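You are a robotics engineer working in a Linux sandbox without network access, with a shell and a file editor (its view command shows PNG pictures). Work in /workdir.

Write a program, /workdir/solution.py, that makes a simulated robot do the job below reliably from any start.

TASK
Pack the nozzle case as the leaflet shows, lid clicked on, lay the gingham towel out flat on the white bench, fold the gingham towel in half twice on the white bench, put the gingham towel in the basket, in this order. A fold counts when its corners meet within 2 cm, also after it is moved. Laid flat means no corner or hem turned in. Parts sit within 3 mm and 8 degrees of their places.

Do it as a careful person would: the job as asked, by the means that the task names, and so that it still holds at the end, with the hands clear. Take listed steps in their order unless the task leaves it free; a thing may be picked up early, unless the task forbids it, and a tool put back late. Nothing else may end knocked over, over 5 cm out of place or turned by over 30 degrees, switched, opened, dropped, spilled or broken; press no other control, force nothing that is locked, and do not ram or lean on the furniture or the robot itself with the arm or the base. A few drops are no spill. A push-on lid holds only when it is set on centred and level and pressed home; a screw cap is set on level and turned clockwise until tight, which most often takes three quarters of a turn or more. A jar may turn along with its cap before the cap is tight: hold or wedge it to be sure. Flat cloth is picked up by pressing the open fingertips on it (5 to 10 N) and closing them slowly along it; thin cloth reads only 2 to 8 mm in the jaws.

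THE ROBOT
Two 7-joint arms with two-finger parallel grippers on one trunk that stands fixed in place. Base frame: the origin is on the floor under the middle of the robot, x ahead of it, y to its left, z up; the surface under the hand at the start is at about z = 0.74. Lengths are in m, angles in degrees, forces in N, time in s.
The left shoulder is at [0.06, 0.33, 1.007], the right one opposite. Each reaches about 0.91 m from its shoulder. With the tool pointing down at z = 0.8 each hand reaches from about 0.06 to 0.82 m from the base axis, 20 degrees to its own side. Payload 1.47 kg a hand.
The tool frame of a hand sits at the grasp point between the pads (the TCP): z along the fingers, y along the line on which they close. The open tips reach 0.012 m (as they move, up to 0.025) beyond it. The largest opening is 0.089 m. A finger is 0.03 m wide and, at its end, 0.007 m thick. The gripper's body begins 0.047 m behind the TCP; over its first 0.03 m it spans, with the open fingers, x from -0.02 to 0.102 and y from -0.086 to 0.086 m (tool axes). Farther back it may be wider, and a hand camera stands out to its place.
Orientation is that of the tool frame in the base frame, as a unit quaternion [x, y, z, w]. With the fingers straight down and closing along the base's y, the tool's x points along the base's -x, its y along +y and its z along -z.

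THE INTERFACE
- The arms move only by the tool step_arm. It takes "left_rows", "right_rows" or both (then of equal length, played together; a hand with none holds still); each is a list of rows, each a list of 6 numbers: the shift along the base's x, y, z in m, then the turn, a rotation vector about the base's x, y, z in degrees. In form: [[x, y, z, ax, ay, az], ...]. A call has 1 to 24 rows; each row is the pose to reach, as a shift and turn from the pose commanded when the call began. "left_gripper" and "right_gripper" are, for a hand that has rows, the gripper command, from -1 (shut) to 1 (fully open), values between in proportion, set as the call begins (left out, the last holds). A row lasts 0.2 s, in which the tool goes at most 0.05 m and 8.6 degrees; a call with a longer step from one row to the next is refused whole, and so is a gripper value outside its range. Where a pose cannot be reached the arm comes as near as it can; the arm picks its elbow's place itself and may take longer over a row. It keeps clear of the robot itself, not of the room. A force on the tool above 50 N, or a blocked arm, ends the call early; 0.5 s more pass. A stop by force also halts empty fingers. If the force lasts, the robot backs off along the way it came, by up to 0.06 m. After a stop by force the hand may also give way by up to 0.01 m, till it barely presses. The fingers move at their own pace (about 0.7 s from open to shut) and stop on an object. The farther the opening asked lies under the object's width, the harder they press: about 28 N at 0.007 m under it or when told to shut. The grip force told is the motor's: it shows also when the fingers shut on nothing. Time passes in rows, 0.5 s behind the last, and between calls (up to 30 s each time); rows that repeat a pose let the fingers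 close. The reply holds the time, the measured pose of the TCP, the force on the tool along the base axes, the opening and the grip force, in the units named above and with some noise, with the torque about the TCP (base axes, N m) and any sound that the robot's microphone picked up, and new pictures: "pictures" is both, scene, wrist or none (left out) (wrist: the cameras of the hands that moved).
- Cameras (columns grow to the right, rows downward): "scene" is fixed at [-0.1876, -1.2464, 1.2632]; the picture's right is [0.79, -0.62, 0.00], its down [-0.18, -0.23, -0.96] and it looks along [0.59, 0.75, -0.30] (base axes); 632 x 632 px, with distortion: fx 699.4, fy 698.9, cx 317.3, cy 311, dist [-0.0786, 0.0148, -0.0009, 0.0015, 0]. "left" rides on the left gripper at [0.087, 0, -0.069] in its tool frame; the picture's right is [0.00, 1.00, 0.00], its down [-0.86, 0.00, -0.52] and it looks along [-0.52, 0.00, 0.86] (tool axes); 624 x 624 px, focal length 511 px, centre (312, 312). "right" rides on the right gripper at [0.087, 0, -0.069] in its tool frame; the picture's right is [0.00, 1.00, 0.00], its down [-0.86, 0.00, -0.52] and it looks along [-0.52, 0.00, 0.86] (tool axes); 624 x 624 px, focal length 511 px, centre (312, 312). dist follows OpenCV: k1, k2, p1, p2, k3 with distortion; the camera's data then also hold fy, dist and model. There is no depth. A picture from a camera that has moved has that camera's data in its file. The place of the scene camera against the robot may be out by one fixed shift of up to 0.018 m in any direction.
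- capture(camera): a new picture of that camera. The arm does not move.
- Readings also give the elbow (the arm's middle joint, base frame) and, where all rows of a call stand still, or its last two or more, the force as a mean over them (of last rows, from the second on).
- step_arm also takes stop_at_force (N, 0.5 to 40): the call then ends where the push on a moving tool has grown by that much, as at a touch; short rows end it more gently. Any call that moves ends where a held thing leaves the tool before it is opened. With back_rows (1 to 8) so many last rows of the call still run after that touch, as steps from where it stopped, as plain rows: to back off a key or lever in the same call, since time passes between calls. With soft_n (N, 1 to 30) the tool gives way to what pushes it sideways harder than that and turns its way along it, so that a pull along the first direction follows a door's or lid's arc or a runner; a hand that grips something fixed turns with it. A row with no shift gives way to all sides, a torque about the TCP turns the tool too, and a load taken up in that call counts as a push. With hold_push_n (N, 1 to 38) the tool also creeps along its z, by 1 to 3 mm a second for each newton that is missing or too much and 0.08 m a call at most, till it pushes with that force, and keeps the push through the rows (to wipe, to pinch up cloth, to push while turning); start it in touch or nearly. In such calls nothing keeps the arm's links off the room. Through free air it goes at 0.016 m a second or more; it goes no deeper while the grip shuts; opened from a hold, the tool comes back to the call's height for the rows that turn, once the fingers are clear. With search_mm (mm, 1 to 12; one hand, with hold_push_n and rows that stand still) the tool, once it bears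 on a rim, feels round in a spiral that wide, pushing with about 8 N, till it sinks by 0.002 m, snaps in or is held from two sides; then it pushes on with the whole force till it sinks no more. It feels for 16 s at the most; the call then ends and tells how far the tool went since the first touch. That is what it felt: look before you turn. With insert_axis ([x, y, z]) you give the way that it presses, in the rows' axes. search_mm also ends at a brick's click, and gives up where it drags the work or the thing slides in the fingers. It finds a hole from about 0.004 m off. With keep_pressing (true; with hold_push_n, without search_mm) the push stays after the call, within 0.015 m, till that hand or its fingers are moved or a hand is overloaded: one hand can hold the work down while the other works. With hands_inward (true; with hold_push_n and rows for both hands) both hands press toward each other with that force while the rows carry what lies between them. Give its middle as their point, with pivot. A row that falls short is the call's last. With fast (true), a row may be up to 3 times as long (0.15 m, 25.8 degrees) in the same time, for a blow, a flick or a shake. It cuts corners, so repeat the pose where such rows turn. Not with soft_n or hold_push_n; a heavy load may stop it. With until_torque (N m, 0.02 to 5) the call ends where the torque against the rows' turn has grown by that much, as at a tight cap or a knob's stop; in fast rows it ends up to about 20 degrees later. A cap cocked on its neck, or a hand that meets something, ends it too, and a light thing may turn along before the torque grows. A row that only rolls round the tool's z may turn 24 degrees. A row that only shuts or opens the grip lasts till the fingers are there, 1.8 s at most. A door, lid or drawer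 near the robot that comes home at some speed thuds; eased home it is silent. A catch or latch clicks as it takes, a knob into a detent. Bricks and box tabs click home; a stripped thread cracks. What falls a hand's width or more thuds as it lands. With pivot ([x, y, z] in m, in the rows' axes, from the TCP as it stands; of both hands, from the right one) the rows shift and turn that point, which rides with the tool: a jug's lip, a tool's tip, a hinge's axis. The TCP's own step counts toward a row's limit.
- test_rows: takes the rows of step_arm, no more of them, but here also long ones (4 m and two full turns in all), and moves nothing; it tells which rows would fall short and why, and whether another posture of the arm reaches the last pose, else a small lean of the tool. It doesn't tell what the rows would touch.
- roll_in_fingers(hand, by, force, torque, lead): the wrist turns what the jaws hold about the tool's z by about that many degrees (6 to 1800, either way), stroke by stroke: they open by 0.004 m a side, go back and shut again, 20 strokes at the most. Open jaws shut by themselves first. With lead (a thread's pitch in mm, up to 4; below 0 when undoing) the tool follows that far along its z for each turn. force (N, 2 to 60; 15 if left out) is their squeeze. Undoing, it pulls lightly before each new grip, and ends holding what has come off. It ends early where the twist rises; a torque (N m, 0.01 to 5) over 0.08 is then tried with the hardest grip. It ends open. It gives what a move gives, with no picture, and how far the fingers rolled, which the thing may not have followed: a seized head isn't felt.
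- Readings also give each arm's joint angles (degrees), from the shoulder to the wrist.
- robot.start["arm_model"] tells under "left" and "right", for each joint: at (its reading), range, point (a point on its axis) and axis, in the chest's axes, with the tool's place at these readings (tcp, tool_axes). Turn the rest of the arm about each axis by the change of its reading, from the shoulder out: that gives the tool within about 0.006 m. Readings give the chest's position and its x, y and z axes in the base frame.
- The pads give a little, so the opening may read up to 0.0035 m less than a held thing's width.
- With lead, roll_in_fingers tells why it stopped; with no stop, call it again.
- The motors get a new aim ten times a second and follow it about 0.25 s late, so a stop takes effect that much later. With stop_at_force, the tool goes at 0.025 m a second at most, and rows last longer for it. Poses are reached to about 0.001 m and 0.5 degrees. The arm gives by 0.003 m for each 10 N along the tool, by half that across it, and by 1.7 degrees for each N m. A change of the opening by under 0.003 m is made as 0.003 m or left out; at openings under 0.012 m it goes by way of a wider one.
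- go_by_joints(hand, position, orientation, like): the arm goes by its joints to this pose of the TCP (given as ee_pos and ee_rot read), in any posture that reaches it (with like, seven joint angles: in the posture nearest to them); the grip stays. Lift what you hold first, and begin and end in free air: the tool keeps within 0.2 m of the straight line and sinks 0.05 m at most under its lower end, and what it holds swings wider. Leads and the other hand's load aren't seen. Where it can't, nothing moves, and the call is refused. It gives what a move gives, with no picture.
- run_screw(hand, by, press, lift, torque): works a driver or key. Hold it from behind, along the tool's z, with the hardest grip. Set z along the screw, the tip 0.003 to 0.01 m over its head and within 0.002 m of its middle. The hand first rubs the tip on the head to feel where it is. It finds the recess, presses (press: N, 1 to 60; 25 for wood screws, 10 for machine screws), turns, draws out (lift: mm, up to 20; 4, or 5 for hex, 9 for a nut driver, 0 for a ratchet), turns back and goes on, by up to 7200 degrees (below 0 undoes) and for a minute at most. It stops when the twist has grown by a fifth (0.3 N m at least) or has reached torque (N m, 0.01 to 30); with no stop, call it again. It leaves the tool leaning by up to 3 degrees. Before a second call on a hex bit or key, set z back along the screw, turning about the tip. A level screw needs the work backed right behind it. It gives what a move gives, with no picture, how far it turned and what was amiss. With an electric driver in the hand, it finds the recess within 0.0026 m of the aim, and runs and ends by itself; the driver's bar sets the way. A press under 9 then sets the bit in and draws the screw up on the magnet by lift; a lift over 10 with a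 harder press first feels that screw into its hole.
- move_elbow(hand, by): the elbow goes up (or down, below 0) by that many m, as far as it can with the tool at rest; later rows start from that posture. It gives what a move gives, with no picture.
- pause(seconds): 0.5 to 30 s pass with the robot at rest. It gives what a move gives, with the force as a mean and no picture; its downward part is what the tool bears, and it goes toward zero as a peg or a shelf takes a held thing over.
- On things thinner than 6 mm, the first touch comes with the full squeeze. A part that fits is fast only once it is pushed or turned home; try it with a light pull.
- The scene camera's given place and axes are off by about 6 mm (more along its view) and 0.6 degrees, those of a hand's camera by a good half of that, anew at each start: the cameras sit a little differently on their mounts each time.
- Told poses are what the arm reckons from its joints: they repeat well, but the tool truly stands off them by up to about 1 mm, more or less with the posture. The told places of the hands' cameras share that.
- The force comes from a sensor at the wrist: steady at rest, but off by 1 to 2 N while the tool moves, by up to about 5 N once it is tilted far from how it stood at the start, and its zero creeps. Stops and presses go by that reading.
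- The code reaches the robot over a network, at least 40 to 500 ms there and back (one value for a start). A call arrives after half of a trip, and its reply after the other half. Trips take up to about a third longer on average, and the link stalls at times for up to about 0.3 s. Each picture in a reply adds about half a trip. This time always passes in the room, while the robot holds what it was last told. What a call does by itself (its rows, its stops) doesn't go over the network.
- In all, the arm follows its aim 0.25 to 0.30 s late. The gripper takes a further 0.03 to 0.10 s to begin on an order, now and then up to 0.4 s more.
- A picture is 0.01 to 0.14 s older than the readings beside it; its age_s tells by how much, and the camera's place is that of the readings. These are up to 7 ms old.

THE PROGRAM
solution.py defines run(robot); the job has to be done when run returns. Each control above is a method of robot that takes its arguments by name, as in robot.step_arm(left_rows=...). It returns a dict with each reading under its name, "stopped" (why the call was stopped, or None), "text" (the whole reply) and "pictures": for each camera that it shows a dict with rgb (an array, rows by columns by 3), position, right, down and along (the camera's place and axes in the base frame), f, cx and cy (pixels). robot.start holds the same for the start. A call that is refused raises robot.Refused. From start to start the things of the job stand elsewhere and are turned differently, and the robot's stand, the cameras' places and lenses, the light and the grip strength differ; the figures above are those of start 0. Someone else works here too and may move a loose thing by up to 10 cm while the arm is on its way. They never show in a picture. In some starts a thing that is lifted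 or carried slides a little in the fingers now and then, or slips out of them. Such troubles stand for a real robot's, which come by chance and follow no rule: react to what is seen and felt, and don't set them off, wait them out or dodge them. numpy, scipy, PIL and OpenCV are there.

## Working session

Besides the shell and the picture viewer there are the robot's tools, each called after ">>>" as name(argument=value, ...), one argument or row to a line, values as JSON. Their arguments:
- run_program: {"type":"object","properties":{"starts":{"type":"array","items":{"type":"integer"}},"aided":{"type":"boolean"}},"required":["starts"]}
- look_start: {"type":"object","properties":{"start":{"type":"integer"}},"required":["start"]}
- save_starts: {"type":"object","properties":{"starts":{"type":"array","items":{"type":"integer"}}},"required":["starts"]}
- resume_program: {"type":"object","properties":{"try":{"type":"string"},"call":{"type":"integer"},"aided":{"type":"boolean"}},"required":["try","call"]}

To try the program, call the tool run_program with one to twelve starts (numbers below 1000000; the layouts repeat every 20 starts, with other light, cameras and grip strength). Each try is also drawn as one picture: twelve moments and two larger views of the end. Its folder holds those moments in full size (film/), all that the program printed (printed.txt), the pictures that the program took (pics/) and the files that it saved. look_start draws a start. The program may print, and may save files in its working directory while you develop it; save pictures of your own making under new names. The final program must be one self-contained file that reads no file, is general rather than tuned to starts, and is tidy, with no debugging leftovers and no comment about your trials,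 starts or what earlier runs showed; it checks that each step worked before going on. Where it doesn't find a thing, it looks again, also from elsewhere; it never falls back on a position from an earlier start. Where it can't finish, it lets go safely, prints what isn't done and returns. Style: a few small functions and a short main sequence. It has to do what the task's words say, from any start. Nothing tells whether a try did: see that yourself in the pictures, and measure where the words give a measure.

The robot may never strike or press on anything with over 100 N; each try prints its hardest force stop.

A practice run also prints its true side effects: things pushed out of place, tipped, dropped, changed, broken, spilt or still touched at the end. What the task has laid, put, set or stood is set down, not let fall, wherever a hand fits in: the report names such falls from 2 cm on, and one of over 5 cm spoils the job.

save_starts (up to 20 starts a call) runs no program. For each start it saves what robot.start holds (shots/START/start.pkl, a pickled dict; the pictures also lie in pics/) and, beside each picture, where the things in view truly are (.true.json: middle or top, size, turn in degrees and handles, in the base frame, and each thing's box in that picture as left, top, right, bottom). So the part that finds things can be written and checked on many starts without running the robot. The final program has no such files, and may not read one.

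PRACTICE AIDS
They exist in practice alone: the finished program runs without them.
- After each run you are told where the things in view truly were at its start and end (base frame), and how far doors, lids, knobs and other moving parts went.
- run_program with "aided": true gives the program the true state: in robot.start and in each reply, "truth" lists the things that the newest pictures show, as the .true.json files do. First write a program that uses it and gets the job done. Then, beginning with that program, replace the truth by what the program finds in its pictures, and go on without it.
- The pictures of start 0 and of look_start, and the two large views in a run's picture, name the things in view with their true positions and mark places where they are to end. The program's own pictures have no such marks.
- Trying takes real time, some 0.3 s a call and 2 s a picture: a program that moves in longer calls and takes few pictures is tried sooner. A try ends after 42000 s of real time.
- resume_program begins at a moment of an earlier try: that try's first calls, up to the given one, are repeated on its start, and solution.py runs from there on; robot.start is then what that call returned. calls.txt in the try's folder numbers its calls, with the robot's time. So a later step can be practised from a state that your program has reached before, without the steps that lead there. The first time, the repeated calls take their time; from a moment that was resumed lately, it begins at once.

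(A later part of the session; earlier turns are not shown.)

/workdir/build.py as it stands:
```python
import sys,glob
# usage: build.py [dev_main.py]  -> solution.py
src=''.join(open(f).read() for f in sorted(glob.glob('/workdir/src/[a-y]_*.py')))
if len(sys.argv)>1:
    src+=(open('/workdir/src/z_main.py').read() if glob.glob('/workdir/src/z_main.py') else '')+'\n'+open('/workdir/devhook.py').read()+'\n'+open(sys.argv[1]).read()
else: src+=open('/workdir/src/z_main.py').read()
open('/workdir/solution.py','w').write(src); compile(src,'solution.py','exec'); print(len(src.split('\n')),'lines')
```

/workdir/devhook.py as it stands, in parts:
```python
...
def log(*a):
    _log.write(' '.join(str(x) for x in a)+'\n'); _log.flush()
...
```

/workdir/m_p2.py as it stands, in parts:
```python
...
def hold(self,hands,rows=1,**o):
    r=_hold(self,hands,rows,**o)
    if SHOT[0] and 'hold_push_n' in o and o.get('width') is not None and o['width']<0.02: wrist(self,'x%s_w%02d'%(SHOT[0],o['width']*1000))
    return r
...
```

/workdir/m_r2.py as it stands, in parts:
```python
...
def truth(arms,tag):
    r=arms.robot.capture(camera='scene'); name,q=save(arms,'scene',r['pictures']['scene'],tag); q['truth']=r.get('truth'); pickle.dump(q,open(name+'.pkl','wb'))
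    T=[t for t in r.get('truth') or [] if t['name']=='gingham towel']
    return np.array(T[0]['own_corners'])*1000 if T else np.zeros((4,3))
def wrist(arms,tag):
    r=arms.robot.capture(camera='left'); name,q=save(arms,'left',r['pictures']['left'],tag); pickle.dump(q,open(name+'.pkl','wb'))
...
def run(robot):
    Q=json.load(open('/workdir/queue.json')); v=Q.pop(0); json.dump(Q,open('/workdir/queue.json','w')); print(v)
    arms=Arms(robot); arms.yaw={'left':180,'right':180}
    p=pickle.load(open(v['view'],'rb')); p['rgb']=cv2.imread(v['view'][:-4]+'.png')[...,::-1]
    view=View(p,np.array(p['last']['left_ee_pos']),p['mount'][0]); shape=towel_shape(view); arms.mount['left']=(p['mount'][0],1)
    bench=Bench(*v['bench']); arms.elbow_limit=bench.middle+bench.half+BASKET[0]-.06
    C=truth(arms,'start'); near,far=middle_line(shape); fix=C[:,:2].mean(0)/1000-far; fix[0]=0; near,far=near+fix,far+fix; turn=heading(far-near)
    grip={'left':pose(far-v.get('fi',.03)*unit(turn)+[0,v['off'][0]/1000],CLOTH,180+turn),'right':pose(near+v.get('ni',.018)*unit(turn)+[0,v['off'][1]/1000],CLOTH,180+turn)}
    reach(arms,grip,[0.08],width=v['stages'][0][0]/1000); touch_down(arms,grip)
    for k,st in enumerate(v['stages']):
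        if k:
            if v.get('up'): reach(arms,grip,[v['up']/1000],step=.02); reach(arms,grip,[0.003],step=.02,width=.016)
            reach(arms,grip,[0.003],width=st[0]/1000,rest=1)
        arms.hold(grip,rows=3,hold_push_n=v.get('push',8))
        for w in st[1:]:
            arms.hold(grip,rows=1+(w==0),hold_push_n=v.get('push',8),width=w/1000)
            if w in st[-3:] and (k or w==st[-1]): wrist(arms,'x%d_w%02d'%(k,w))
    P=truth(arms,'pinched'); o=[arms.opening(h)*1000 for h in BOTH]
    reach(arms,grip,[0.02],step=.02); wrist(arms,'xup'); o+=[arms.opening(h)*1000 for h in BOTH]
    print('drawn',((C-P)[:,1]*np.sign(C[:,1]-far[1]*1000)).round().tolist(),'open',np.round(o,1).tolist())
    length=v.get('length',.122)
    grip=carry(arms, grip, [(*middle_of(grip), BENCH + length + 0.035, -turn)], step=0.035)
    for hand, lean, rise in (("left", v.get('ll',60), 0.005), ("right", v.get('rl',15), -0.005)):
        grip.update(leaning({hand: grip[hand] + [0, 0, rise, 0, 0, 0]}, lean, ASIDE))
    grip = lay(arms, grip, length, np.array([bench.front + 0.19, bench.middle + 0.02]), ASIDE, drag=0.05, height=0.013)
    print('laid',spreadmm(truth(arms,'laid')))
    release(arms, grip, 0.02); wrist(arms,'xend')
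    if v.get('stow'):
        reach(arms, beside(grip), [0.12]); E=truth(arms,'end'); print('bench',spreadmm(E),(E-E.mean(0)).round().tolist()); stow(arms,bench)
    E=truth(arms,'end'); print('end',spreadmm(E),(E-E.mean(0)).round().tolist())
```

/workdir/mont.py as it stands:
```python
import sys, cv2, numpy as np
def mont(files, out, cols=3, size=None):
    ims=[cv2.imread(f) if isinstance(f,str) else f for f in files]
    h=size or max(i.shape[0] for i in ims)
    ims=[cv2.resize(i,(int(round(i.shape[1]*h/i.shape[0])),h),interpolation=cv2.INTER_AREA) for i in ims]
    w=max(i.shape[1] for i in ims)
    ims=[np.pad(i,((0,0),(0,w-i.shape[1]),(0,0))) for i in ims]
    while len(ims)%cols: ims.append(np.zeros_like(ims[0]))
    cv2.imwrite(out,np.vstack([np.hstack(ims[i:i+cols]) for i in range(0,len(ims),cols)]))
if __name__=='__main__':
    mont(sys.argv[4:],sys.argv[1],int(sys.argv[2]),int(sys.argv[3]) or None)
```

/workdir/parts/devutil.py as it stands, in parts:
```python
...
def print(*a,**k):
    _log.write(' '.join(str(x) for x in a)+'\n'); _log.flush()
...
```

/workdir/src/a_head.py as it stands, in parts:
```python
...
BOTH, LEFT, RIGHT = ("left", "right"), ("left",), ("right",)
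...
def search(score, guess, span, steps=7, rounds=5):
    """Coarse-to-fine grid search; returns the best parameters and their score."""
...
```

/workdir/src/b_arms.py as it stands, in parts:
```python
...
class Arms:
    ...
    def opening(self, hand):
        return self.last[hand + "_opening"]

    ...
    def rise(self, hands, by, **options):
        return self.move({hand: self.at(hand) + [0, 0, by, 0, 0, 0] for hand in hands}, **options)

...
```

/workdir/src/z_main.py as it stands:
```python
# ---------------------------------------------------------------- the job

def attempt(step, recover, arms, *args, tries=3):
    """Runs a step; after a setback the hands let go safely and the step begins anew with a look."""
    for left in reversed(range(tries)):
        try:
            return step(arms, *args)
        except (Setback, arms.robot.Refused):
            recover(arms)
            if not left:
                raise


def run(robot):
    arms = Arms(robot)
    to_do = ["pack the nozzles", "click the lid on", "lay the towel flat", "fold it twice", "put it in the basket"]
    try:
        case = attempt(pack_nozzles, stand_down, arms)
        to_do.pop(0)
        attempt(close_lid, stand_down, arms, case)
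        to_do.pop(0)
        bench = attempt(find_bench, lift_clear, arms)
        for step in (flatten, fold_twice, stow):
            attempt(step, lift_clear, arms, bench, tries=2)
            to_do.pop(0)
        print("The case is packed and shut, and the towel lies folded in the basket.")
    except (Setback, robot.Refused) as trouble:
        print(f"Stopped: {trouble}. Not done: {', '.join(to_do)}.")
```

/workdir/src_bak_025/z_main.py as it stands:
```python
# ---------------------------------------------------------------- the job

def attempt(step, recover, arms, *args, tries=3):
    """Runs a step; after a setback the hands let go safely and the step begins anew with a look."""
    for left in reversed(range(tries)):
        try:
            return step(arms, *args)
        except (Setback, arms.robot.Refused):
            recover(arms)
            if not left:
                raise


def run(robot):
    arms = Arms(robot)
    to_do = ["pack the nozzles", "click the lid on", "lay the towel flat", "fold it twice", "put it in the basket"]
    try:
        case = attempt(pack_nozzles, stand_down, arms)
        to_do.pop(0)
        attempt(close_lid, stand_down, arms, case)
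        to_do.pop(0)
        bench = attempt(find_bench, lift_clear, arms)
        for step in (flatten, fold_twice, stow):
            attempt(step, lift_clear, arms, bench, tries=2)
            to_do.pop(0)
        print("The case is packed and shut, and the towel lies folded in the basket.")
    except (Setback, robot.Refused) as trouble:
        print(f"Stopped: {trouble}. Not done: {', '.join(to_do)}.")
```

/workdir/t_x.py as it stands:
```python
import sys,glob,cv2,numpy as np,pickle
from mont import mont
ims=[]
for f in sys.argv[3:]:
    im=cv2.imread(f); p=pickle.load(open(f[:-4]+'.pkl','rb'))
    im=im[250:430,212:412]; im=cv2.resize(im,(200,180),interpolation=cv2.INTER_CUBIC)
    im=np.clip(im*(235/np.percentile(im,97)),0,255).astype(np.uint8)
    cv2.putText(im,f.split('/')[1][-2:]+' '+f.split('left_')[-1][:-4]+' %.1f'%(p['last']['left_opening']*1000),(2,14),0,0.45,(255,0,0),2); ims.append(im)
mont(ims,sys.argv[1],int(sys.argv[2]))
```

```bash
cd /workdir && cat > q.py <<'E'
import json,sys
base=dict(view='/workdir/runs/026_start1111/012_left_overview.pkl',bench=[.2527,.071,.248])
json.dump([{**eval('dict('+a+')'),**base} for a in sys.argv[1:]],open('/workdir/queue.json','w'))
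E
sed -i "s/; print(v)$/; print({k:x for k,x in v.items() if k not in ('view','bench')})/" m_r2.py
python3 q.py "stages=[[34,25,16],[47,35,23,13,0]],off=[0,0]" "stages=[[34,25,16],[47,35,23,13,0]],off=[5,5]" "stages=[[34,23,13,0],[42,32,22,13,0]],up=15,off=[5,5]" && python3 build.py m_r2.py
```

```text
1134 lines
```

>>> resume_program(
  try="026_start1111",
  call=121,
  aided=true,
)

```text
start 1111: the program ran to its end; ended at 282 s after 28 calls; force stops 0; side effects: none; picture: runs/027_start1111/film.png
truly, at the start (base frame, m): nozzle case middle [0.501, -0.28, 0.76], turned -90.0 degrees; large piping nozzle middle [0.416, -0.216, 0.764], turned -90.0 degrees; large piping nozzle middle [0.351, -0.259, 0.764], turned -90.0 degrees; large piping nozzle middle [0.416, -0.302, 0.764], turned -90.0 degrees; large piping nozzle middle [0.351, -0.345, 0.764], turned -90.0 degrees; small piping nozzle middle [0.351, -0.216, 0.759], turned -90.0 degrees; small piping nozzle middle [0.416, -0.259, 0.759], turned -90.0 degrees; small piping nozzle middle [0.351, -0.302, 0.759], turned -90.0 degrees; small piping nozzle middle [0.416, -0.345, 0.759], turned -90.0 degrees; nozzle case lid middle [0.586, -0.28, 0.769], turned -90.0 degrees; gingham towel middle [0.454, 0.073, 0.762], its own corners [[0.441, 0.097, 0.741], [0.523, -0.05, 0.745], [0.374, -0.032, 0.741], [0.417, 0.243, 0.761]], 21% lying open; white bench top [0.596, 0.095, 0.74], turned -90.0 degrees; basket top [0.441, 0.454, 0.745], turned -99.0 degrees; draining tray middle [0.461, -0.28, 0.744], turned -90.0 degrees; nozzle leaflet middle [0.78, 0.11, 0.873], turned -105.0 degrees; basket middle [0.441, 0.454, 0.762], turned -99.0 degrees
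truly, at the end (base frame, m): nozzle case middle [0.501, -0.28, 0.76], turned -90.0 degrees; large piping nozzle middle [0.416, -0.216, 0.764], turned -90.0 degrees; large piping nozzle middle [0.351, -0.259, 0.764], turned -90.0 degrees; large piping nozzle middle [0.416, -0.302, 0.764], turned -90.0 degrees; large piping nozzle middle [0.351, -0.345, 0.764], turned -90.0 degrees; small piping nozzle middle [0.351, -0.216, 0.759], turned -90.0 degrees; small piping nozzle middle [0.416, -0.259, 0.759], turned -90.0 degrees; small piping nozzle middle [0.351, -0.302, 0.759], turned -90.0 degrees; small piping nozzle middle [0.416, -0.345, 0.759], turned -90.0 degrees; nozzle case lid middle [0.586, -0.28, 0.769], turned -90.0 degrees; gingham towel middle [0.446, 0.024, 0.745], its own corners [[0.563, -0.041, 0.741], [0.56, -0.044, 0.741], [0.563, -0.052, 0.748], [0.563, -0.044, 0.753]], 27% lying open; white bench top [0.596, 0.095, 0.74], turned -90.0 degrees; basket top [0.441, 0.454, 0.745], turned -99.0 degrees; nozzle leaflet middle [0.78, 0.11, 0.873], turned -105.0 degrees; basket middle [0.441, 0.454, 0.762], turned -99.0 degrees; draining tray middle [0.461, -0.28, 0.744], turned -90.0 degrees
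{'stages': [[34, 25, 16], [47, 35, 23, 13, 0]], 'off': [0, 0]}
drawn [19.0, 19.0, 16.0, 17.0] open [4.3, 4.0, 4.3, 2.9]
laid 11/13
end 11/13 [[1.0, 4.0, -5.0], [-2.0, 1.0, -5.0], [1.0, -7.0, 2.0], [1.0, 1.0, 7.0]]
```

```bash
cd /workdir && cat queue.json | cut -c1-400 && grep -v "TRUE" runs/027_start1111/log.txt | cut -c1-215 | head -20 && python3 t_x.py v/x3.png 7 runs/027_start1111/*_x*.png
```

```text
[{"stages": [[34, 25, 16], [47, 35, 23, 13, 0]], "off": [5, 5], "view": "/workdir/runs/026_start1111/012_left_overview.pkl", "bench": [0.2527, 0.071, 0.248]}, {"stages": [[34, 23, 13, 0], [42, 32, 22, 13, 0]], "up": 15, "off": [5, 5], "view": "/workdir/runs/026_start1111/012_left_overview.pkl", "bench": [0.2527, 0.071, 0.248]}]
    246.9 l[0.5547, -0.001, 0.8494]y180 F[-0.4, -0.7, 0.1] o34.0 e[0.21, 0.2, 1.23] r[0.3616, 0.0005, 0.8497]y180 F[0.1, -0.1, -0.2] o34.0 e[0.12, -0.27, 1.29] w0.034  
    248.1 l[0.5531, -0.0012, 0.8165]y180 F[0.0, 0.0, -0.1] o34.0 e[0.21, 0.19, 1.22] r[0.3619, -0.0007, 0.8163]y179 F[0.1, -0.4, -0.1] o34.0 e[0.13, -0.26, 1.29]   
    250.8 l[0.5537, -0.0015, 0.7698]y180 F[-0.3, -0.2, -0.3] o34.0 e[0.23, 0.18, 1.2] r[0.3621, -0.0004, 0.7695]y180 F[0.2, -0.1, -0.2] o34.0 e[0.15, -0.24, 1.27]  {'stop_at_force': 4} 
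    252.2 l[0.5551, -0.0023, 0.7672]y180 F[-2.2, 1.0, 8.4] o34.0 e[0.23, 0.18, 1.2] r[0.3629, 0.0009, 0.7667]y180 F[-1.7, -1.0, 9.0] o34.0 e[0.15, -0.23, 1.27]  {'hold_push_n': 8} 
    253.3 l[0.5558, -0.0027, 0.7676]y180 F[-0.7, 0.3, 7.6] o24.8 e[0.23, 0.18, 1.2] r[0.3641, 0.0014, 0.7669]y180 F[-0.1, -1.3, 8.4] o25.2 e[0.16, -0.23, 1.27] w0.025 {'hold_push_n': 8} 
    254.4 l[0.5561, -0.0032, 0.7678]y180 F[-0.2, -0.3, 8.3] o15.1 e[0.23, 0.18, 1.2] r[0.3643, 0.0013, 0.7671]y180 F[0.3, -1.5, 8.4] o16.1 e[0.16, -0.23, 1.27] w0.016 {'hold_push_n': 8} 
    256.0 l[0.5514, 0.0003, 0.7666]y180 F[-0.5, -0.6, 0.7] o47.3 e[0.23, 0.18, 1.2] r[0.3599, -0.0021, 0.7682]y180 F[0.6, -0.3, 0.3] o46.8 e[0.15, -0.24, 1.27] w0.047  
    257.3 l[0.5528, -0.0008, 0.7656]y180 F[-1.6, 0.6, 7.6] o47.5 e[0.23, 0.18, 1.2] r[0.3613, -0.0009, 0.7651]y180 F[-0.9, -0.9, 9.1] o47.5 e[0.16, -0.23, 1.27]  {'hold_push_n': 8} 
    258.7 l[0.5536, -0.0009, 0.7669]y180 F[-0.1, 0.5, 8.1] o34.0 e[0.23, 0.18, 1.2] r[0.3623, -0.0002, 0.7665]y180 F[-0.1, -0.3, 9.0] o34.8 e[0.15, -0.23, 1.27] w0.035 {'hold_push_n': 8} 
    260.0 l[0.5537, -0.0009, 0.7677]y180 F[0.6, -0.2, 7.8] o22.3 e[0.23, 0.18, 1.2] r[0.3621, -0.0006, 0.7669]y180 F[1.3, -0.8, 8.3] o22.3 e[0.15, -0.23, 1.27] w0.023 {'hold_push_n': 8} 
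    261.5 l[0.5537, -0.0008, 0.7678]y180 F[-0.7, 0.0, 8.4] o13.2 e[0.23, 0.18, 1.2] r[0.3621, 0.0002, 0.7672]y180 F[0.6, 0.1, 7.8] o12.7 e[0.15, -0.23, 1.27] w0.013 {'hold_push_n': 8} 
    267.8 l[0.5533, -0.0016, 0.7674]y180 F[-0.2, -0.4, 7.9] o4.3 e[0.23, 0.18, 1.2] r[0.3623, -0.0015, 0.7668]y180 F[0.6, -1.1, 8.0] o4.0 e[0.15, -0.24, 1.27] w0.000 {'hold_push_n': 8} 
    269.7 l[0.5512, 0.0009, 0.783]y180 F[-0.1, -0.1, 0.2] o4.3 e[0.22, 0.19, 1.21] r[0.3596, -0.0014, 0.7852]y180 F[0.4, 0.1, 0.2] o2.9 e[0.14, -0.24, 1.28]   
    271.6 l[0.5544, -0.001, 0.921]y180 F[-0.2, -0.2, -0.2] o4.3 e[0.2, 0.21, 1.25] r[0.3628, -0.0011, 0.9222]y180 F[0.6, -0.2, -0.3] o2.9 e[0.09, -0.3, 1.3]   
    274.6 l[0.5387, -0.1105, 0.9098]y180 F[0.2, 0.7, -0.6] o4.0 e[0.22, 0.26, 1.24] r[0.3464, -0.1246, 0.9104]y180 F[0.3, -0.3, -0.1] o2.9 e[0.06, -0.33, 1.31]   
    277.1 l[0.5379, 0.1119, 0.7699]y180 F[0.0, 1.0, -0.2] o4.0 e[0.27, 0.32, 1.22] r[0.3473, 0.0985, 0.7726]y180 F[0.3, -0.4, 2.0] o3.2 e[0.18, -0.16, 1.22]   
    278.7 l[0.5381, 0.1105, 0.772]y180 F[0.3, -0.7, 2.7] o19.2 e[0.27, 0.32, 1.22] r[0.3469, 0.0978, 0.7712]y180 F[0.3, -0.3, 0.4] o19.9 e[0.18, -0.16, 1.22] w0.020  
    281.6 l[0.5385, 0.1356, 0.8406]y180 F[-0.3, -0.3, -0.3] o19.9 e[0.18, 0.26, 1.27] r[0.347, 0.1033, 0.8562]y180 F[0.4, 0.1, 0.1] o19.9 e[0.15, -0.22, 1.27]   
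```

View /workdir/v/x3.png

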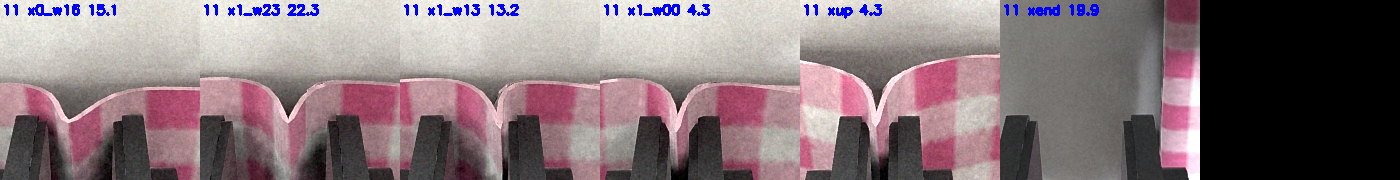

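```bash
cd /workdir && python3 q.py "stages=[[34,25,16],[47,35,23,13,0]],off=[5,5],length=.136" "stages=[[34,23,13,0],[42,32,22,13,0]],up=15,off=[5,5]" "stages=[[50,38,26,14,0]],off=[5,5],length=.136"
```

```text
(no output)
```

>>> resume_program(
  try="026_start1111",
  call=121,
  aided=true,
)

```text
start 1111: the program ran to its end; ended at 285 s after 28 calls; force stops 0; side effects: none; picture: runs/028_start1111/film.png
truly, at the start (base frame, m): nozzle case middle [0.501, -0.28, 0.76], turned -90.0 degrees; large piping nozzle middle [0.416, -0.216, 0.764], turned -90.0 degrees; large piping nozzle middle [0.351, -0.259, 0.764], turned -90.0 degrees; large piping nozzle middle [0.416, -0.302, 0.764], turned -90.0 degrees; large piping nozzle middle [0.351, -0.345, 0.764], turned -90.0 degrees; small piping nozzle middle [0.351, -0.216, 0.759], turned -90.0 degrees; small piping nozzle middle [0.416, -0.259, 0.759], turned -90.0 degrees; small piping nozzle middle [0.351, -0.302, 0.759], turned -90.0 degrees; small piping nozzle middle [0.416, -0.345, 0.759], turned -90.0 degrees; nozzle case lid middle [0.586, -0.28, 0.769], turned -90.0 degrees; gingham towel middle [0.454, 0.073, 0.762], its own corners [[0.441, 0.097, 0.741], [0.523, -0.05, 0.745], [0.374, -0.032, 0.741], [0.417, 0.243, 0.761]], 21% lying open; white bench top [0.596, 0.095, 0.74], turned -90.0 degrees; basket top [0.441, 0.454, 0.745], turned -99.0 degrees; draining tray middle [0.461, -0.28, 0.744], turned -90.0 degrees; nozzle leaflet middle [0.78, 0.11, 0.873], turned -105.0 degrees; basket middle [0.441, 0.454, 0.762], turned -99.0 degrees
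truly, at the end (base frame, m): nozzle case middle [0.501, -0.28, 0.76], turned -90.0 degrees; large piping nozzle middle [0.416, -0.216, 0.764], turned -90.0 degrees; large piping nozzle middle [0.351, -0.259, 0.764], turned -90.0 degrees; large piping nozzle middle [0.416, -0.302, 0.764], turned -90.0 degrees; large piping nozzle middle [0.351, -0.345, 0.764], turned -90.0 degrees; small piping nozzle middle [0.351, -0.216, 0.759], turned -90.0 degrees; small piping nozzle middle [0.416, -0.259, 0.759], turned -90.0 degrees; small piping nozzle middle [0.351, -0.302, 0.759], turned -90.0 degrees; small piping nozzle middle [0.416, -0.345, 0.759], turned -90.0 degrees; nozzle case lid middle [0.586, -0.28, 0.769], turned -90.0 degrees; gingham towel middle [0.411, 0.009, 0.75], its own corners [[0.569, -0.031, 0.741], [0.346, 0.06, 0.741], [0.53, -0.042, 0.744], [0.549, -0.065, 0.742]], 30% lying open; white bench top [0.596, 0.095, 0.74], turned -90.0 degrees; basket top [0.441, 0.454, 0.745], turned -99.0 degrees; nozzle leaflet middle [0.78, 0.11, 0.873], turned -105.0 degrees; basket middle [0.441, 0.454, 0.762], turned -99.0 degrees; draining tray middle [0.461, -0.28, 0.744], turned -90.0 degrees
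{'stages': [[34, 25, 16], [47, 35, 23, 13, 0]], 'off': [5, 5], 'length': 0.136}
drawn [29.0, 28.0, 8.0, 10.0] open [2.9, 3.6, 2.9, 2.9]
laid 240/240
end 241/241 [[70.0, -12.0, -1.0], [-152.0, 80.0, -1.0], [32.0, -22.0, 2.0], [50.0, -46.0, 0.0]]
```

>>> resume_program(
  try="026_start1111",
  call=121,
  aided=true,
)

```text
start 1111: the program crashed; ended at 262 s after 10 calls; force stops 0; side effects: none; picture: runs/029_start1111/film.png
truly, at the start (base frame, m): nozzle case middle [0.501, -0.28, 0.76], turned -90.0 degrees; large piping nozzle middle [0.416, -0.216, 0.764], turned -90.0 degrees; large piping nozzle middle [0.351, -0.259, 0.764], turned -90.0 degrees; large piping nozzle middle [0.416, -0.302, 0.764], turned -90.0 degrees; large piping nozzle middle [0.351, -0.345, 0.764], turned -90.0 degrees; small piping nozzle middle [0.351, -0.216, 0.759], turned -90.0 degrees; small piping nozzle middle [0.416, -0.259, 0.759], turned -90.0 degrees; small piping nozzle middle [0.351, -0.302, 0.759], turned -90.0 degrees; small piping nozzle middle [0.416, -0.345, 0.759], turned -90.0 degrees; nozzle case lid middle [0.586, -0.28, 0.769], turned -90.0 degrees; gingham towel middle [0.454, 0.073, 0.762], its own corners [[0.441, 0.097, 0.741], [0.523, -0.05, 0.745], [0.374, -0.032, 0.741], [0.417, 0.243, 0.761]], 21% lying open; white bench top [0.596, 0.095, 0.74], turned -90.0 degrees; basket top [0.441, 0.454, 0.745], turned -99.0 degrees; draining tray middle [0.461, -0.28, 0.744], turned -90.0 degrees; nozzle leaflet middle [0.78, 0.11, 0.873], turned -105.0 degrees; basket middle [0.441, 0.454, 0.762], turned -99.0 degrees
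truly, at the end (base frame, m): nozzle case middle [0.501, -0.28, 0.76], turned -90.0 degrees; large piping nozzle middle [0.416, -0.216, 0.764], turned -90.0 degrees; large piping nozzle middle [0.351, -0.259, 0.764], turned -90.0 degrees; large piping nozzle middle [0.416, -0.302, 0.764], turned -90.0 degrees; large piping nozzle middle [0.351, -0.345, 0.764], turned -90.0 degrees; small piping nozzle middle [0.351, -0.216, 0.759], turned -90.0 degrees; small piping nozzle middle [0.416, -0.259, 0.759], turned -90.0 degrees; small piping nozzle middle [0.351, -0.302, 0.759], turned -90.0 degrees; small piping nozzle middle [0.416, -0.345, 0.759], turned -90.0 degrees; gingham towel middle [0.461, 0.0, 0.742], its own corners [[0.59, 0.136, 0.743], [0.579, 0.151, 0.746], [0.566, -0.16, 0.746], [0.568, -0.157, 0.752]], 50% lying open; white bench top [0.596, 0.095, 0.74], turned -90.0 degrees; nozzle leaflet middle [0.78, 0.11, 0.873], turned -105.0 degrees; draining tray middle [0.461, -0.28, 0.744], turned -90.0 degrees
{'stages': [[34, 23, 13, 0], [42, 32, 22, 13, 0]], 'up': 15, 'off': [5, 5]}
Traceback (most recent call last):
  File "solution.py", line 1115, in run
    if v.get('up'): reach(arms,grip,[v['up']/1000],step=.02); reach(arms,grip,[0.003],step=.02,width=.016)
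                    ~~~~~^^^^^^^^^^^^^^^^^^^^^^^^^^^^^^^^^^^
  File "solution.py", line 640, in reach
    return arms.move({hand: [by_tips(hand, p, lift) for lift in lifts] for hand, p in grip.items()}, **options)
           ~~~~~~~~~^^^^^^^^^^^^^^^^^^^^^^^^^^^^^^^^^^^^^^^^^^^^^^^^^^^^^^^^^^^^^^^^^^^^^^^^^^^^^^^^^^^^^^^^^^^
  File "solution.py", line 205, in move
    return self.play({hand: r + r[-1:] * rest for hand, r in rows.items()}, **options)
           ~~~~~~~~~^^^^^^^^^^^^^^^^^^^^^^^^^^^^^^^^^^^^^^^^^^^^^^^^^^^^^^^^^^^^^^^^^^
  File "solution.py", line 1090, in play
    try: return _play(self,rows,width,**o)
                ~~~~~^^^^^^^^^^^^^^^^^^^^^
  File "solution.py", line 182, in play
    raise Setback(stop)
<run_path>.Setback: stopped in row 1 (right hand): the held thing left the tool; the commanded pose is now the measured one
```

>>> resume_program(
  try="026_start1111",
  call=121,
  aided=true,
)

```text
start 1111: the program ran to its end; ended at 273 s after 21 calls; force stops 0; side effects: none; picture: runs/030_start1111/film.png
truly, at the start (base frame, m): nozzle case middle [0.501, -0.28, 0.76], turned -90.0 degrees; large piping nozzle middle [0.416, -0.216, 0.764], turned -90.0 degrees; large piping nozzle middle [0.351, -0.259, 0.764], turned -90.0 degrees; large piping nozzle middle [0.416, -0.302, 0.764], turned -90.0 degrees; large piping nozzle middle [0.351, -0.345, 0.764], turned -90.0 degrees; small piping nozzle middle [0.351, -0.216, 0.759], turned -90.0 degrees; small piping nozzle middle [0.416, -0.259, 0.759], turned -90.0 degrees; small piping nozzle middle [0.351, -0.302, 0.759], turned -90.0 degrees; small piping nozzle middle [0.416, -0.345, 0.759], turned -90.0 degrees; nozzle case lid middle [0.586, -0.28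, 0.769], turned -90.0 degrees; gingham towel middle [0.454, 0.073, 0.762], its own corners [[0.441, 0.097, 0.741], [0.523, -0.05, 0.745], [0.374, -0.032, 0.741], [0.417, 0.243, 0.761]], 21% lying open; white bench top [0.596, 0.095, 0.74], turned -90.0 degrees; basket top [0.441, 0.454, 0.745], turned -99.0 degrees; draining tray middle [0.461, -0.28, 0.744], turned -90.0 degrees; nozzle leaflet middle [0.78, 0.11, 0.873], turned -105.0 degrees; basket middle [0.441, 0.454, 0.762], turned -99.0 degrees
truly, at the end (base frame, m): nozzle case middle [0.501, -0.28, 0.76], turned -90.0 degrees; large piping nozzle middle [0.416, -0.216, 0.764], turned -90.0 degrees; large piping nozzle middle [0.351, -0.259, 0.764], turned -90.0 degrees; large piping nozzle middle [0.416, -0.302, 0.764], turned -90.0 degrees; large piping nozzle middle [0.351, -0.345, 0.764], turned -90.0 degrees; small piping nozzle middle [0.351, -0.216, 0.759], turned -90.0 degrees; small piping nozzle middle [0.416, -0.259, 0.759], turned -90.0 degrees; small piping nozzle middle [0.351, -0.302, 0.759], turned -90.0 degrees; small piping nozzle middle [0.416, -0.345, 0.759], turned -90.0 degrees; nozzle case lid middle [0.586, -0.28, 0.769], turned -90.0 degrees; gingham towel middle [0.445, 0.03, 0.744], its own corners [[0.565, -0.025, 0.741], [0.536, -0.036, 0.741], [0.559, -0.052, 0.746], [0.561, -0.047, 0.753]], 27% lying open; white bench top [0.596, 0.095, 0.74], turned -90.0 degrees; basket top [0.441, 0.454, 0.745], turned -99.0 degrees; nozzle leaflet middle [0.78, 0.11, 0.873], turned -105.0 degrees; basket middle [0.441, 0.454, 0.762], turned -99.0 degrees; draining tray middle [0.461, -0.28, 0.744], turned -90.0 degrees
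{'stages': [[50, 38, 26, 14, 0]], 'off': [5, 5], 'length': 0.136}
drawn [27.0, 23.0, 19.0, 19.0] open [4.8, 4.3, 4.8, 4.0]
laid 31/31
end 31/31 [[10.0, 15.0, -4.0], [-19.0, 4.0, -4.0], [4.0, -12.0, 1.0], [6.0, -7.0, 8.0]]
```

```bash
cd /workdir && python3 t_x.py v/x3.png 10 runs/028_*/*_x[01u]*.png runs/029_*/*_x[01u]*.png runs/030_*/*_x[01u]*.png
```

```text
(no output)
```

View /workdir/v/x3.png

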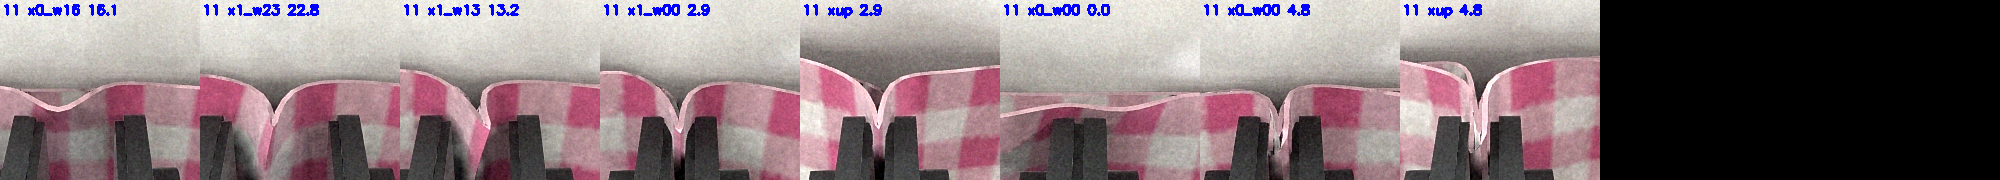

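```bash
cd /workdir && python3 q.py "stages=[[43,33,23,13,0]],off=[5,5],length=.136" "stages=[[43,33,23,13,0]],off=[-5,-5],length=.136" "stages=[[43,33,23,13,0]],off=[0,0],length=.136" && cat > t_off.py <<'E'
import sys,re,ast,glob,numpy as np
# far hand's offset from the true middle at touch-down, for fold 1 / fold 2
for run in sys.argv[1:]:
  for d in sorted(glob.glob(f'runs/{run}_*')):
    L=open(d+'/log.txt').read().split('\n'); C=None; st=None; out=[]
    for i,l in enumerate(L):
        m=re.search(r'TRUE towel (\[\[.*\]\])',l)
        if m: C=np.array(ast.literal_eval(m[1]))*1000
        if l.startswith('STEP fold_'): st=l.split()[1]
        if l.startswith('TEST'): break
        if st and l.startswith('  > touch_down'):
            pos={h:np.array(ast.literal_eval(x))*1000 for h,x in re.findall(r' ([lr])(\[.*?\])y',L[i-1])}
            if st=='fold_once':
                o=np.argsort(C[:,0]); n,f=C[o[:2],:2].mean(0),C[o[2:],:2].mean(0); u=(f-n)/np.linalg.norm(f-n)
                out.append('f1 '+' '.join('%s%+.1f'%(h,np.cross(u,p[:2]-n)) for h,p in pos.items()))
            else: out.append('f2 outer %+.1f inner %+.1f'%(pos['l'][1]-C[[0,3],1].mean(),pos['l'][1]-C[[1,2],1].mean()))
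            st=None
    print(run,d[-4:],*out[:2],sep='  ')
E
python3 t_off.py 025 026 2>/dev/null
```

```text
025  1001  f1 r+4.1 l+0.1  f2 outer -3.9 inner -3.9
025  1004  f1 r+4.2 l-1.1  f2 outer -0.2 inner -0.2
025  1006  f1 r-0.9 l-1.3  f2 outer -2.7 inner -1.7
025  1007
025  1008  f1 r+1.4 l-2.6  f2 outer -2.4 inner +0.1
025  1010  f1 r-0.6 l+3.4  f2 outer +2.5 inner -4.0
025  1011  f1 r+2.5 l-0.1  f2 outer +0.4 inner -4.6
025  1013  f1 r-2.4 l+0.3  f2 outer -2.6 inner +3.4
025  1014  f1 l+2.9 r+0.4  f2 outer +2.3 inner -5.2
025  1016  f1 r+7.0 l+0.7  f2 outer -2.5 inner +9.5
025  1017  f1 r-1.1 l-0.2  f2 outer +0.9 inner +1.9
025  1018  f1 r-0.6 l+0.4  f2 outer +1.4 inner -1.6
026  1101  f1 r+3.4 l+0.8
026  1102  f1 r+1.6 l-1.2
026  1106  f1 r+1.3 l-1.5  f1 r+1.0 l-2.4
026  1107  f1 r+3.2 l+1.8
026  1110  f1 r-1.1 l-0.7
026  1111  f1 r+2.4 l+0.6
026  1112  f1 r+0.8 l+3.0
026  1113  f1 r+0.6 l-0.5
026  1114  f1 l-0.4 r-1.8
026  1116  f1 r+4.5 l+0.5
026  1117  f1 r+1.7 l-0.4
026  1118  f1 r+1.7 l-0.9
```

>>> resume_program(
  try="026_start1111",
  call=121,
  aided=true,
)

```text
start 1111: the program ran to its end; ended at 277 s after 21 calls; force stops 0; side effects: none; picture: runs/031_start1111/film.png
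truly, at the start (base frame, m): nozzle case middle [0.501, -0.28, 0.76], turned -90.0 degrees; large piping nozzle middle [0.416, -0.216, 0.764], turned -90.0 degrees; large piping nozzle middle [0.351, -0.259, 0.764], turned -90.0 degrees; large piping nozzle middle [0.416, -0.302, 0.764], turned -90.0 degrees; large piping nozzle middle [0.351, -0.345, 0.764], turned -90.0 degrees; small piping nozzle middle [0.351, -0.216, 0.759], turned -90.0 degrees; small piping nozzle middle [0.416, -0.259, 0.759], turned -90.0 degrees; small piping nozzle middle [0.351, -0.302, 0.759], turned -90.0 degrees; small piping nozzle middle [0.416, -0.345, 0.759], turned -90.0 degrees; nozzle case lid middle [0.586, -0.28, 0.769], turned -90.0 degrees; gingham towel middle [0.454, 0.073, 0.762], its own corners [[0.441, 0.097, 0.741], [0.523, -0.05, 0.745], [0.374, -0.032, 0.741], [0.417, 0.243, 0.761]], 21% lying open; white bench top [0.596, 0.095, 0.74], turned -90.0 degrees; basket top [0.441, 0.454, 0.745], turned -99.0 degrees; draining tray middle [0.461, -0.28, 0.744], turned -90.0 degrees; nozzle leaflet middle [0.78, 0.11, 0.873], turned -105.0 degrees; basket middle [0.441, 0.454, 0.762], turned -99.0 degrees
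truly, at the end (base frame, m): nozzle case middle [0.501, -0.28, 0.76], turned -90.0 degrees; large piping nozzle middle [0.416, -0.216, 0.764], turned -90.0 degrees; large piping nozzle middle [0.351, -0.259, 0.764], turned -90.0 degrees; large piping nozzle middle [0.416, -0.302, 0.764], turned -90.0 degrees; large piping nozzle middle [0.351, -0.345, 0.764], turned -90.0 degrees; small piping nozzle middle [0.351, -0.216, 0.759], turned -90.0 degrees; small piping nozzle middle [0.416, -0.259, 0.759], turned -90.0 degrees; small piping nozzle middle [0.351, -0.302, 0.759], turned -90.0 degrees; small piping nozzle middle [0.416, -0.345, 0.759], turned -90.0 degrees; nozzle case lid middle [0.586, -0.28, 0.769], turned -90.0 degrees; gingham towel middle [0.446, 0.023, 0.744], its own corners [[0.565, -0.042, 0.741], [0.558, -0.052, 0.741], [0.557, -0.057, 0.747], [0.561, -0.048, 0.752]], 27% lying open; white bench top [0.596, 0.095, 0.74], turned -90.0 degrees; basket top [0.441, 0.454, 0.745], turned -99.0 degrees; nozzle leaflet middle [0.78, 0.11, 0.873], turned -105.0 degrees; basket middle [0.441, 0.454, 0.762], turned -99.0 degrees; draining tray middle [0.461, -0.28, 0.744], turned -90.0 degrees
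{'stages': [[43, 33, 23, 13, 0]], 'off': [5, 5], 'length': 0.136}
drawn [14.0, 15.0, 17.0, 17.0] open [6.5, 6.7, 6.5, 6.7]
laid 17/18
end 17/18 [[5.0, 8.0, -4.0], [-2.0, -2.0, -4.0], [-3.0, -7.0, 2.0], [1.0, 2.0, 7.0]]
```

>>> resume_program(
  try="026_start1111",
  call=121,
  aided=true,
)

```text
start 1111: the program ran to its end; ended at 278 s after 21 calls; force stops 0; side effects: none; picture: runs/032_start1111/film.png
truly, at the start (base frame, m): nozzle case middle [0.501, -0.28, 0.76], turned -90.0 degrees; large piping nozzle middle [0.416, -0.216, 0.764], turned -90.0 degrees; large piping nozzle middle [0.351, -0.259, 0.764], turned -90.0 degrees; large piping nozzle middle [0.416, -0.302, 0.764], turned -90.0 degrees; large piping nozzle middle [0.351, -0.345, 0.764], turned -90.0 degrees; small piping nozzle middle [0.351, -0.216, 0.759], turned -90.0 degrees; small piping nozzle middle [0.416, -0.259, 0.759], turned -90.0 degrees; small piping nozzle middle [0.351, -0.302, 0.759], turned -90.0 degrees; small piping nozzle middle [0.416, -0.345, 0.759], turned -90.0 degrees; nozzle case lid middle [0.586, -0.28, 0.769], turned -90.0 degrees; gingham towel middle [0.454, 0.073, 0.762], its own corners [[0.441, 0.097, 0.741], [0.523, -0.05, 0.745], [0.374, -0.032, 0.741], [0.417, 0.243, 0.761]], 21% lying open; white bench top [0.596, 0.095, 0.74], turned -90.0 degrees; basket top [0.441, 0.454, 0.745], turned -99.0 degrees; draining tray middle [0.461, -0.28, 0.744], turned -90.0 degrees; nozzle leaflet middle [0.78, 0.11, 0.873], turned -105.0 degrees; basket middle [0.441, 0.454, 0.762], turned -99.0 degrees
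truly, at the end (base frame, m): nozzle case middle [0.501, -0.28, 0.76], turned -90.0 degrees; large piping nozzle middle [0.416, -0.216, 0.764], turned -90.0 degrees; large piping nozzle middle [0.351, -0.259, 0.764], turned -90.0 degrees; large piping nozzle middle [0.416, -0.302, 0.764], turned -90.0 degrees; large piping nozzle middle [0.351, -0.345, 0.764], turned -90.0 degrees; small piping nozzle middle [0.351, -0.216, 0.759], turned -90.0 degrees; small piping nozzle middle [0.416, -0.259, 0.759], turned -90.0 degrees; small piping nozzle middle [0.351, -0.302, 0.759], turned -90.0 degrees; small piping nozzle middle [0.416, -0.345, 0.759], turned -90.0 degrees; nozzle case lid middle [0.586, -0.28, 0.769], turned -90.0 degrees; gingham towel middle [0.409, 0.006, 0.749], its own corners [[0.557, -0.049, 0.741], [0.351, 0.049, 0.741], [0.495, -0.093, 0.75], [0.564, -0.043, 0.747]], 32% lying open; white bench top [0.596, 0.095, 0.74], turned -90.0 degrees; basket top [0.441, 0.454, 0.745], turned -99.0 degrees; nozzle leaflet middle [0.78, 0.11, 0.873], turned -105.0 degrees; basket middle [0.441, 0.454, 0.762], turned -99.0 degrees; draining tray middle [0.461, -0.28, 0.744], turned -90.0 degrees
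{'stages': [[43, 33, 23, 13, 0]], 'off': [-5, -5], 'length': 0.136}
drawn [22.0, 20.0, 5.0, 10.0] open [2.4, 4.0, 2.4, 2.4]
laid 232/232
end 232/232 [[65.0, -15.0, -4.0], [-141.0, 83.0, -4.0], [3.0, -59.0, 5.0], [72.0, -9.0, 2.0]]
```

>>> resume_program(
  try="026_start1111",
  call=121,
  aided=true,
)

```text
start 1111: the program ran to its end; ended at 278 s after 21 calls; force stops 0; side effects: none; picture: runs/033_start1111/film.png
truly, at the start (base frame, m): nozzle case middle [0.501, -0.28, 0.76], turned -90.0 degrees; large piping nozzle middle [0.416, -0.216, 0.764], turned -90.0 degrees; large piping nozzle middle [0.351, -0.259, 0.764], turned -90.0 degrees; large piping nozzle middle [0.416, -0.302, 0.764], turned -90.0 degrees; large piping nozzle middle [0.351, -0.345, 0.764], turned -90.0 degrees; small piping nozzle middle [0.351, -0.216, 0.759], turned -90.0 degrees; small piping nozzle middle [0.416, -0.259, 0.759], turned -90.0 degrees; small piping nozzle middle [0.351, -0.302, 0.759], turned -90.0 degrees; small piping nozzle middle [0.416, -0.345, 0.759], turned -90.0 degrees; nozzle case lid middle [0.586, -0.28, 0.769], turned -90.0 degrees; gingham towel middle [0.454, 0.073, 0.762], its own corners [[0.441, 0.097, 0.741], [0.523, -0.05, 0.745], [0.374, -0.032, 0.741], [0.417, 0.243, 0.761]], 21% lying open; white bench top [0.596, 0.095, 0.74], turned -90.0 degrees; basket top [0.441, 0.454, 0.745], turned -99.0 degrees; draining tray middle [0.461, -0.28, 0.744], turned -90.0 degrees; nozzle leaflet middle [0.78, 0.11, 0.873], turned -105.0 degrees; basket middle [0.441, 0.454, 0.762], turned -99.0 degrees
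truly, at the end (base frame, m): nozzle case middle [0.501, -0.28, 0.76], turned -90.0 degrees; large piping nozzle middle [0.416, -0.216, 0.764], turned -90.0 degrees; large piping nozzle middle [0.351, -0.259, 0.764], turned -90.0 degrees; large piping nozzle middle [0.416, -0.302, 0.764], turned -90.0 degrees; large piping nozzle middle [0.351, -0.345, 0.764], turned -90.0 degrees; small piping nozzle middle [0.351, -0.216, 0.759], turned -90.0 degrees; small piping nozzle middle [0.416, -0.259, 0.759], turned -90.0 degrees; small piping nozzle middle [0.351, -0.302, 0.759], turned -90.0 degrees; small piping nozzle middle [0.416, -0.345, 0.759], turned -90.0 degrees; nozzle case lid middle [0.586, -0.28, 0.769], turned -90.0 degrees; gingham towel middle [0.441, 0.031, 0.745], its own corners [[0.554, -0.037, 0.741], [0.546, -0.048, 0.741], [0.554, -0.053, 0.746], [0.556, -0.048, 0.753]], 26% lying open; white bench top [0.596, 0.095, 0.74], turned -90.0 degrees; basket top [0.441, 0.454, 0.745], turned -99.0 degrees; nozzle leaflet middle [0.78, 0.11, 0.873], turned -105.0 degrees; basket middle [0.441, 0.454, 0.762], turned -99.0 degrees; draining tray middle [0.461, -0.28, 0.744], turned -90.0 degrees
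{'stages': [[43, 33, 23, 13, 0]], 'off': [0, 0], 'length': 0.136}
drawn [20.0, 20.0, 15.0, 15.0] open [5.3, 4.3, 5.3, 2.4]
laid 16/17
end 16/17 [[2.0, 10.0, -4.0], [-6.0, -2.0, -4.0], [2.0, -6.0, 1.0], [4.0, -2.0, 8.0]]
```

```bash
cd /workdir && python3 t_x.py v/x3.png 6 runs/031_*/*_x[01u]*.png runs/032_*/*_x[01u]*.png runs/033_*/*_x[01u]*.png
```

```text
(no output)
```

View /workdir/v/x3.png

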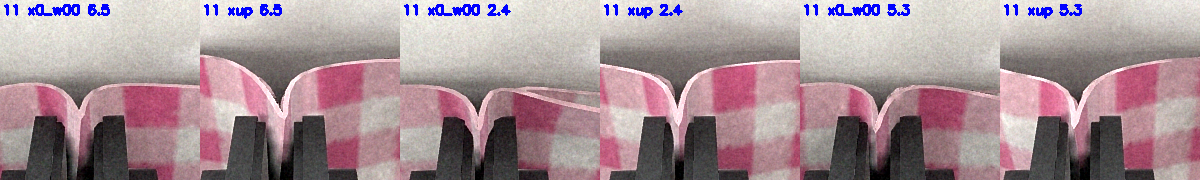

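```bash
cd /workdir && python3 - <<'E'
s=open('m_r2.py').read()
s=s.replace("    P=truth(arms,'pinched')","""    if 'ease' in v:
        if v['ease']>0: arms.hold(grip,rows=4,hold_push_n=v['ease'])
        else: arms.rise(BOTH,-v['ease']/1000,rest=1)
        wrist(arms,'x1_eased'); P=truth(arms,'eased'); print('eased',((C-P)[:,1]*np.sign(C[:,1]-far[1]*1000)).round().tolist())
        arms.hold(grip,rows=2,width=0); wrist(arms,'x1_shut')
    P=truth(arms,'pinched')""")
s=s.replace("    for hand, lean, rise in","    print('hung',[round(arms.opening(h)*1000,1) for h in BOTH])\n    for hand, lean, rise in")
open('m_r2.py','w').write(s)
E
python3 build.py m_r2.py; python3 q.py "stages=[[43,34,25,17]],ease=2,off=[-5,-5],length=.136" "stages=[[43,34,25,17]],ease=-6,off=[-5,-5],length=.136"
```

```text
1140 lines
```

>>> resume_program(
  try="026_start1111",
  call=121,
  aided=true,
)

```text
start 1111: the program ran to its end; ended at 276 s after 25 calls; force stops 0; side effects: none; picture: runs/034_start1111/film.png
truly, at the start (base frame, m): nozzle case middle [0.501, -0.28, 0.76], turned -90.0 degrees; large piping nozzle middle [0.416, -0.216, 0.764], turned -90.0 degrees; large piping nozzle middle [0.351, -0.259, 0.764], turned -90.0 degrees; large piping nozzle middle [0.416, -0.302, 0.764], turned -90.0 degrees; large piping nozzle middle [0.351, -0.345, 0.764], turned -90.0 degrees; small piping nozzle middle [0.351, -0.216, 0.759], turned -90.0 degrees; small piping nozzle middle [0.416, -0.259, 0.759], turned -90.0 degrees; small piping nozzle middle [0.351, -0.302, 0.759], turned -90.0 degrees; small piping nozzle middle [0.416, -0.345, 0.759], turned -90.0 degrees; nozzle case lid middle [0.586, -0.28, 0.769], turned -90.0 degrees; gingham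 towel middle [0.454, 0.073, 0.762], its own corners [[0.441, 0.097, 0.741], [0.523, -0.05, 0.745], [0.374, -0.032, 0.741], [0.417, 0.243, 0.761]], 21% lying open; white bench top [0.596, 0.095, 0.74], turned -90.0 degrees; basket top [0.441, 0.454, 0.745], turned -99.0 degrees; draining tray middle [0.461, -0.28, 0.744], turned -90.0 degrees; nozzle leaflet middle [0.78, 0.11, 0.873], turned -105.0 degrees; basket middle [0.441, 0.454, 0.762], turned -99.0 degrees
truly, at the end (base frame, m): nozzle case middle [0.501, -0.28, 0.76], turned -90.0 degrees; large piping nozzle middle [0.416, -0.216, 0.764], turned -90.0 degrees; large piping nozzle middle [0.351, -0.259, 0.764], turned -90.0 degrees; large piping nozzle middle [0.416, -0.302, 0.764], turned -90.0 degrees; large piping nozzle middle [0.351, -0.345, 0.764], turned -90.0 degrees; small piping nozzle middle [0.351, -0.216, 0.759], turned -90.0 degrees; small piping nozzle middle [0.416, -0.259, 0.759], turned -90.0 degrees; small piping nozzle middle [0.351, -0.302, 0.759], turned -90.0 degrees; small piping nozzle middle [0.416, -0.345, 0.759], turned -90.0 degrees; nozzle case lid middle [0.586, -0.28, 0.769], turned -90.0 degrees; gingham towel middle [0.444, 0.03, 0.746], its own corners [[0.559, -0.032, 0.741], [0.553, -0.044, 0.741], [0.558, -0.052, 0.748], [0.558, -0.048, 0.754]], 26% lying open; white bench top [0.596, 0.095, 0.74], turned -90.0 degrees; basket top [0.441, 0.454, 0.745], turned -99.0 degrees; nozzle leaflet middle [0.78, 0.11, 0.873], turned -105.0 degrees; basket middle [0.441, 0.454, 0.762], turned -99.0 degrees; draining tray middle [0.461, -0.28, 0.744], turned -90.0 degrees
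{'stages': [[43, 34, 25, 17]], 'ease': 2, 'off': [-5, -5], 'length': 0.136}
eased [17.0, 17.0, 12.0, 14.0]
drawn [21.0, 21.0, 13.0, 15.0] open [3.2, 2.4, 3.2, 2.4]
hung [3.2, 2.4]
laid 19/20
end 20/21 [[2.0, 12.0, -5.0], [-4.0, 0.0, -5.0], [1.0, -8.0, 2.0], [1.0, -4.0, 8.0]]
```

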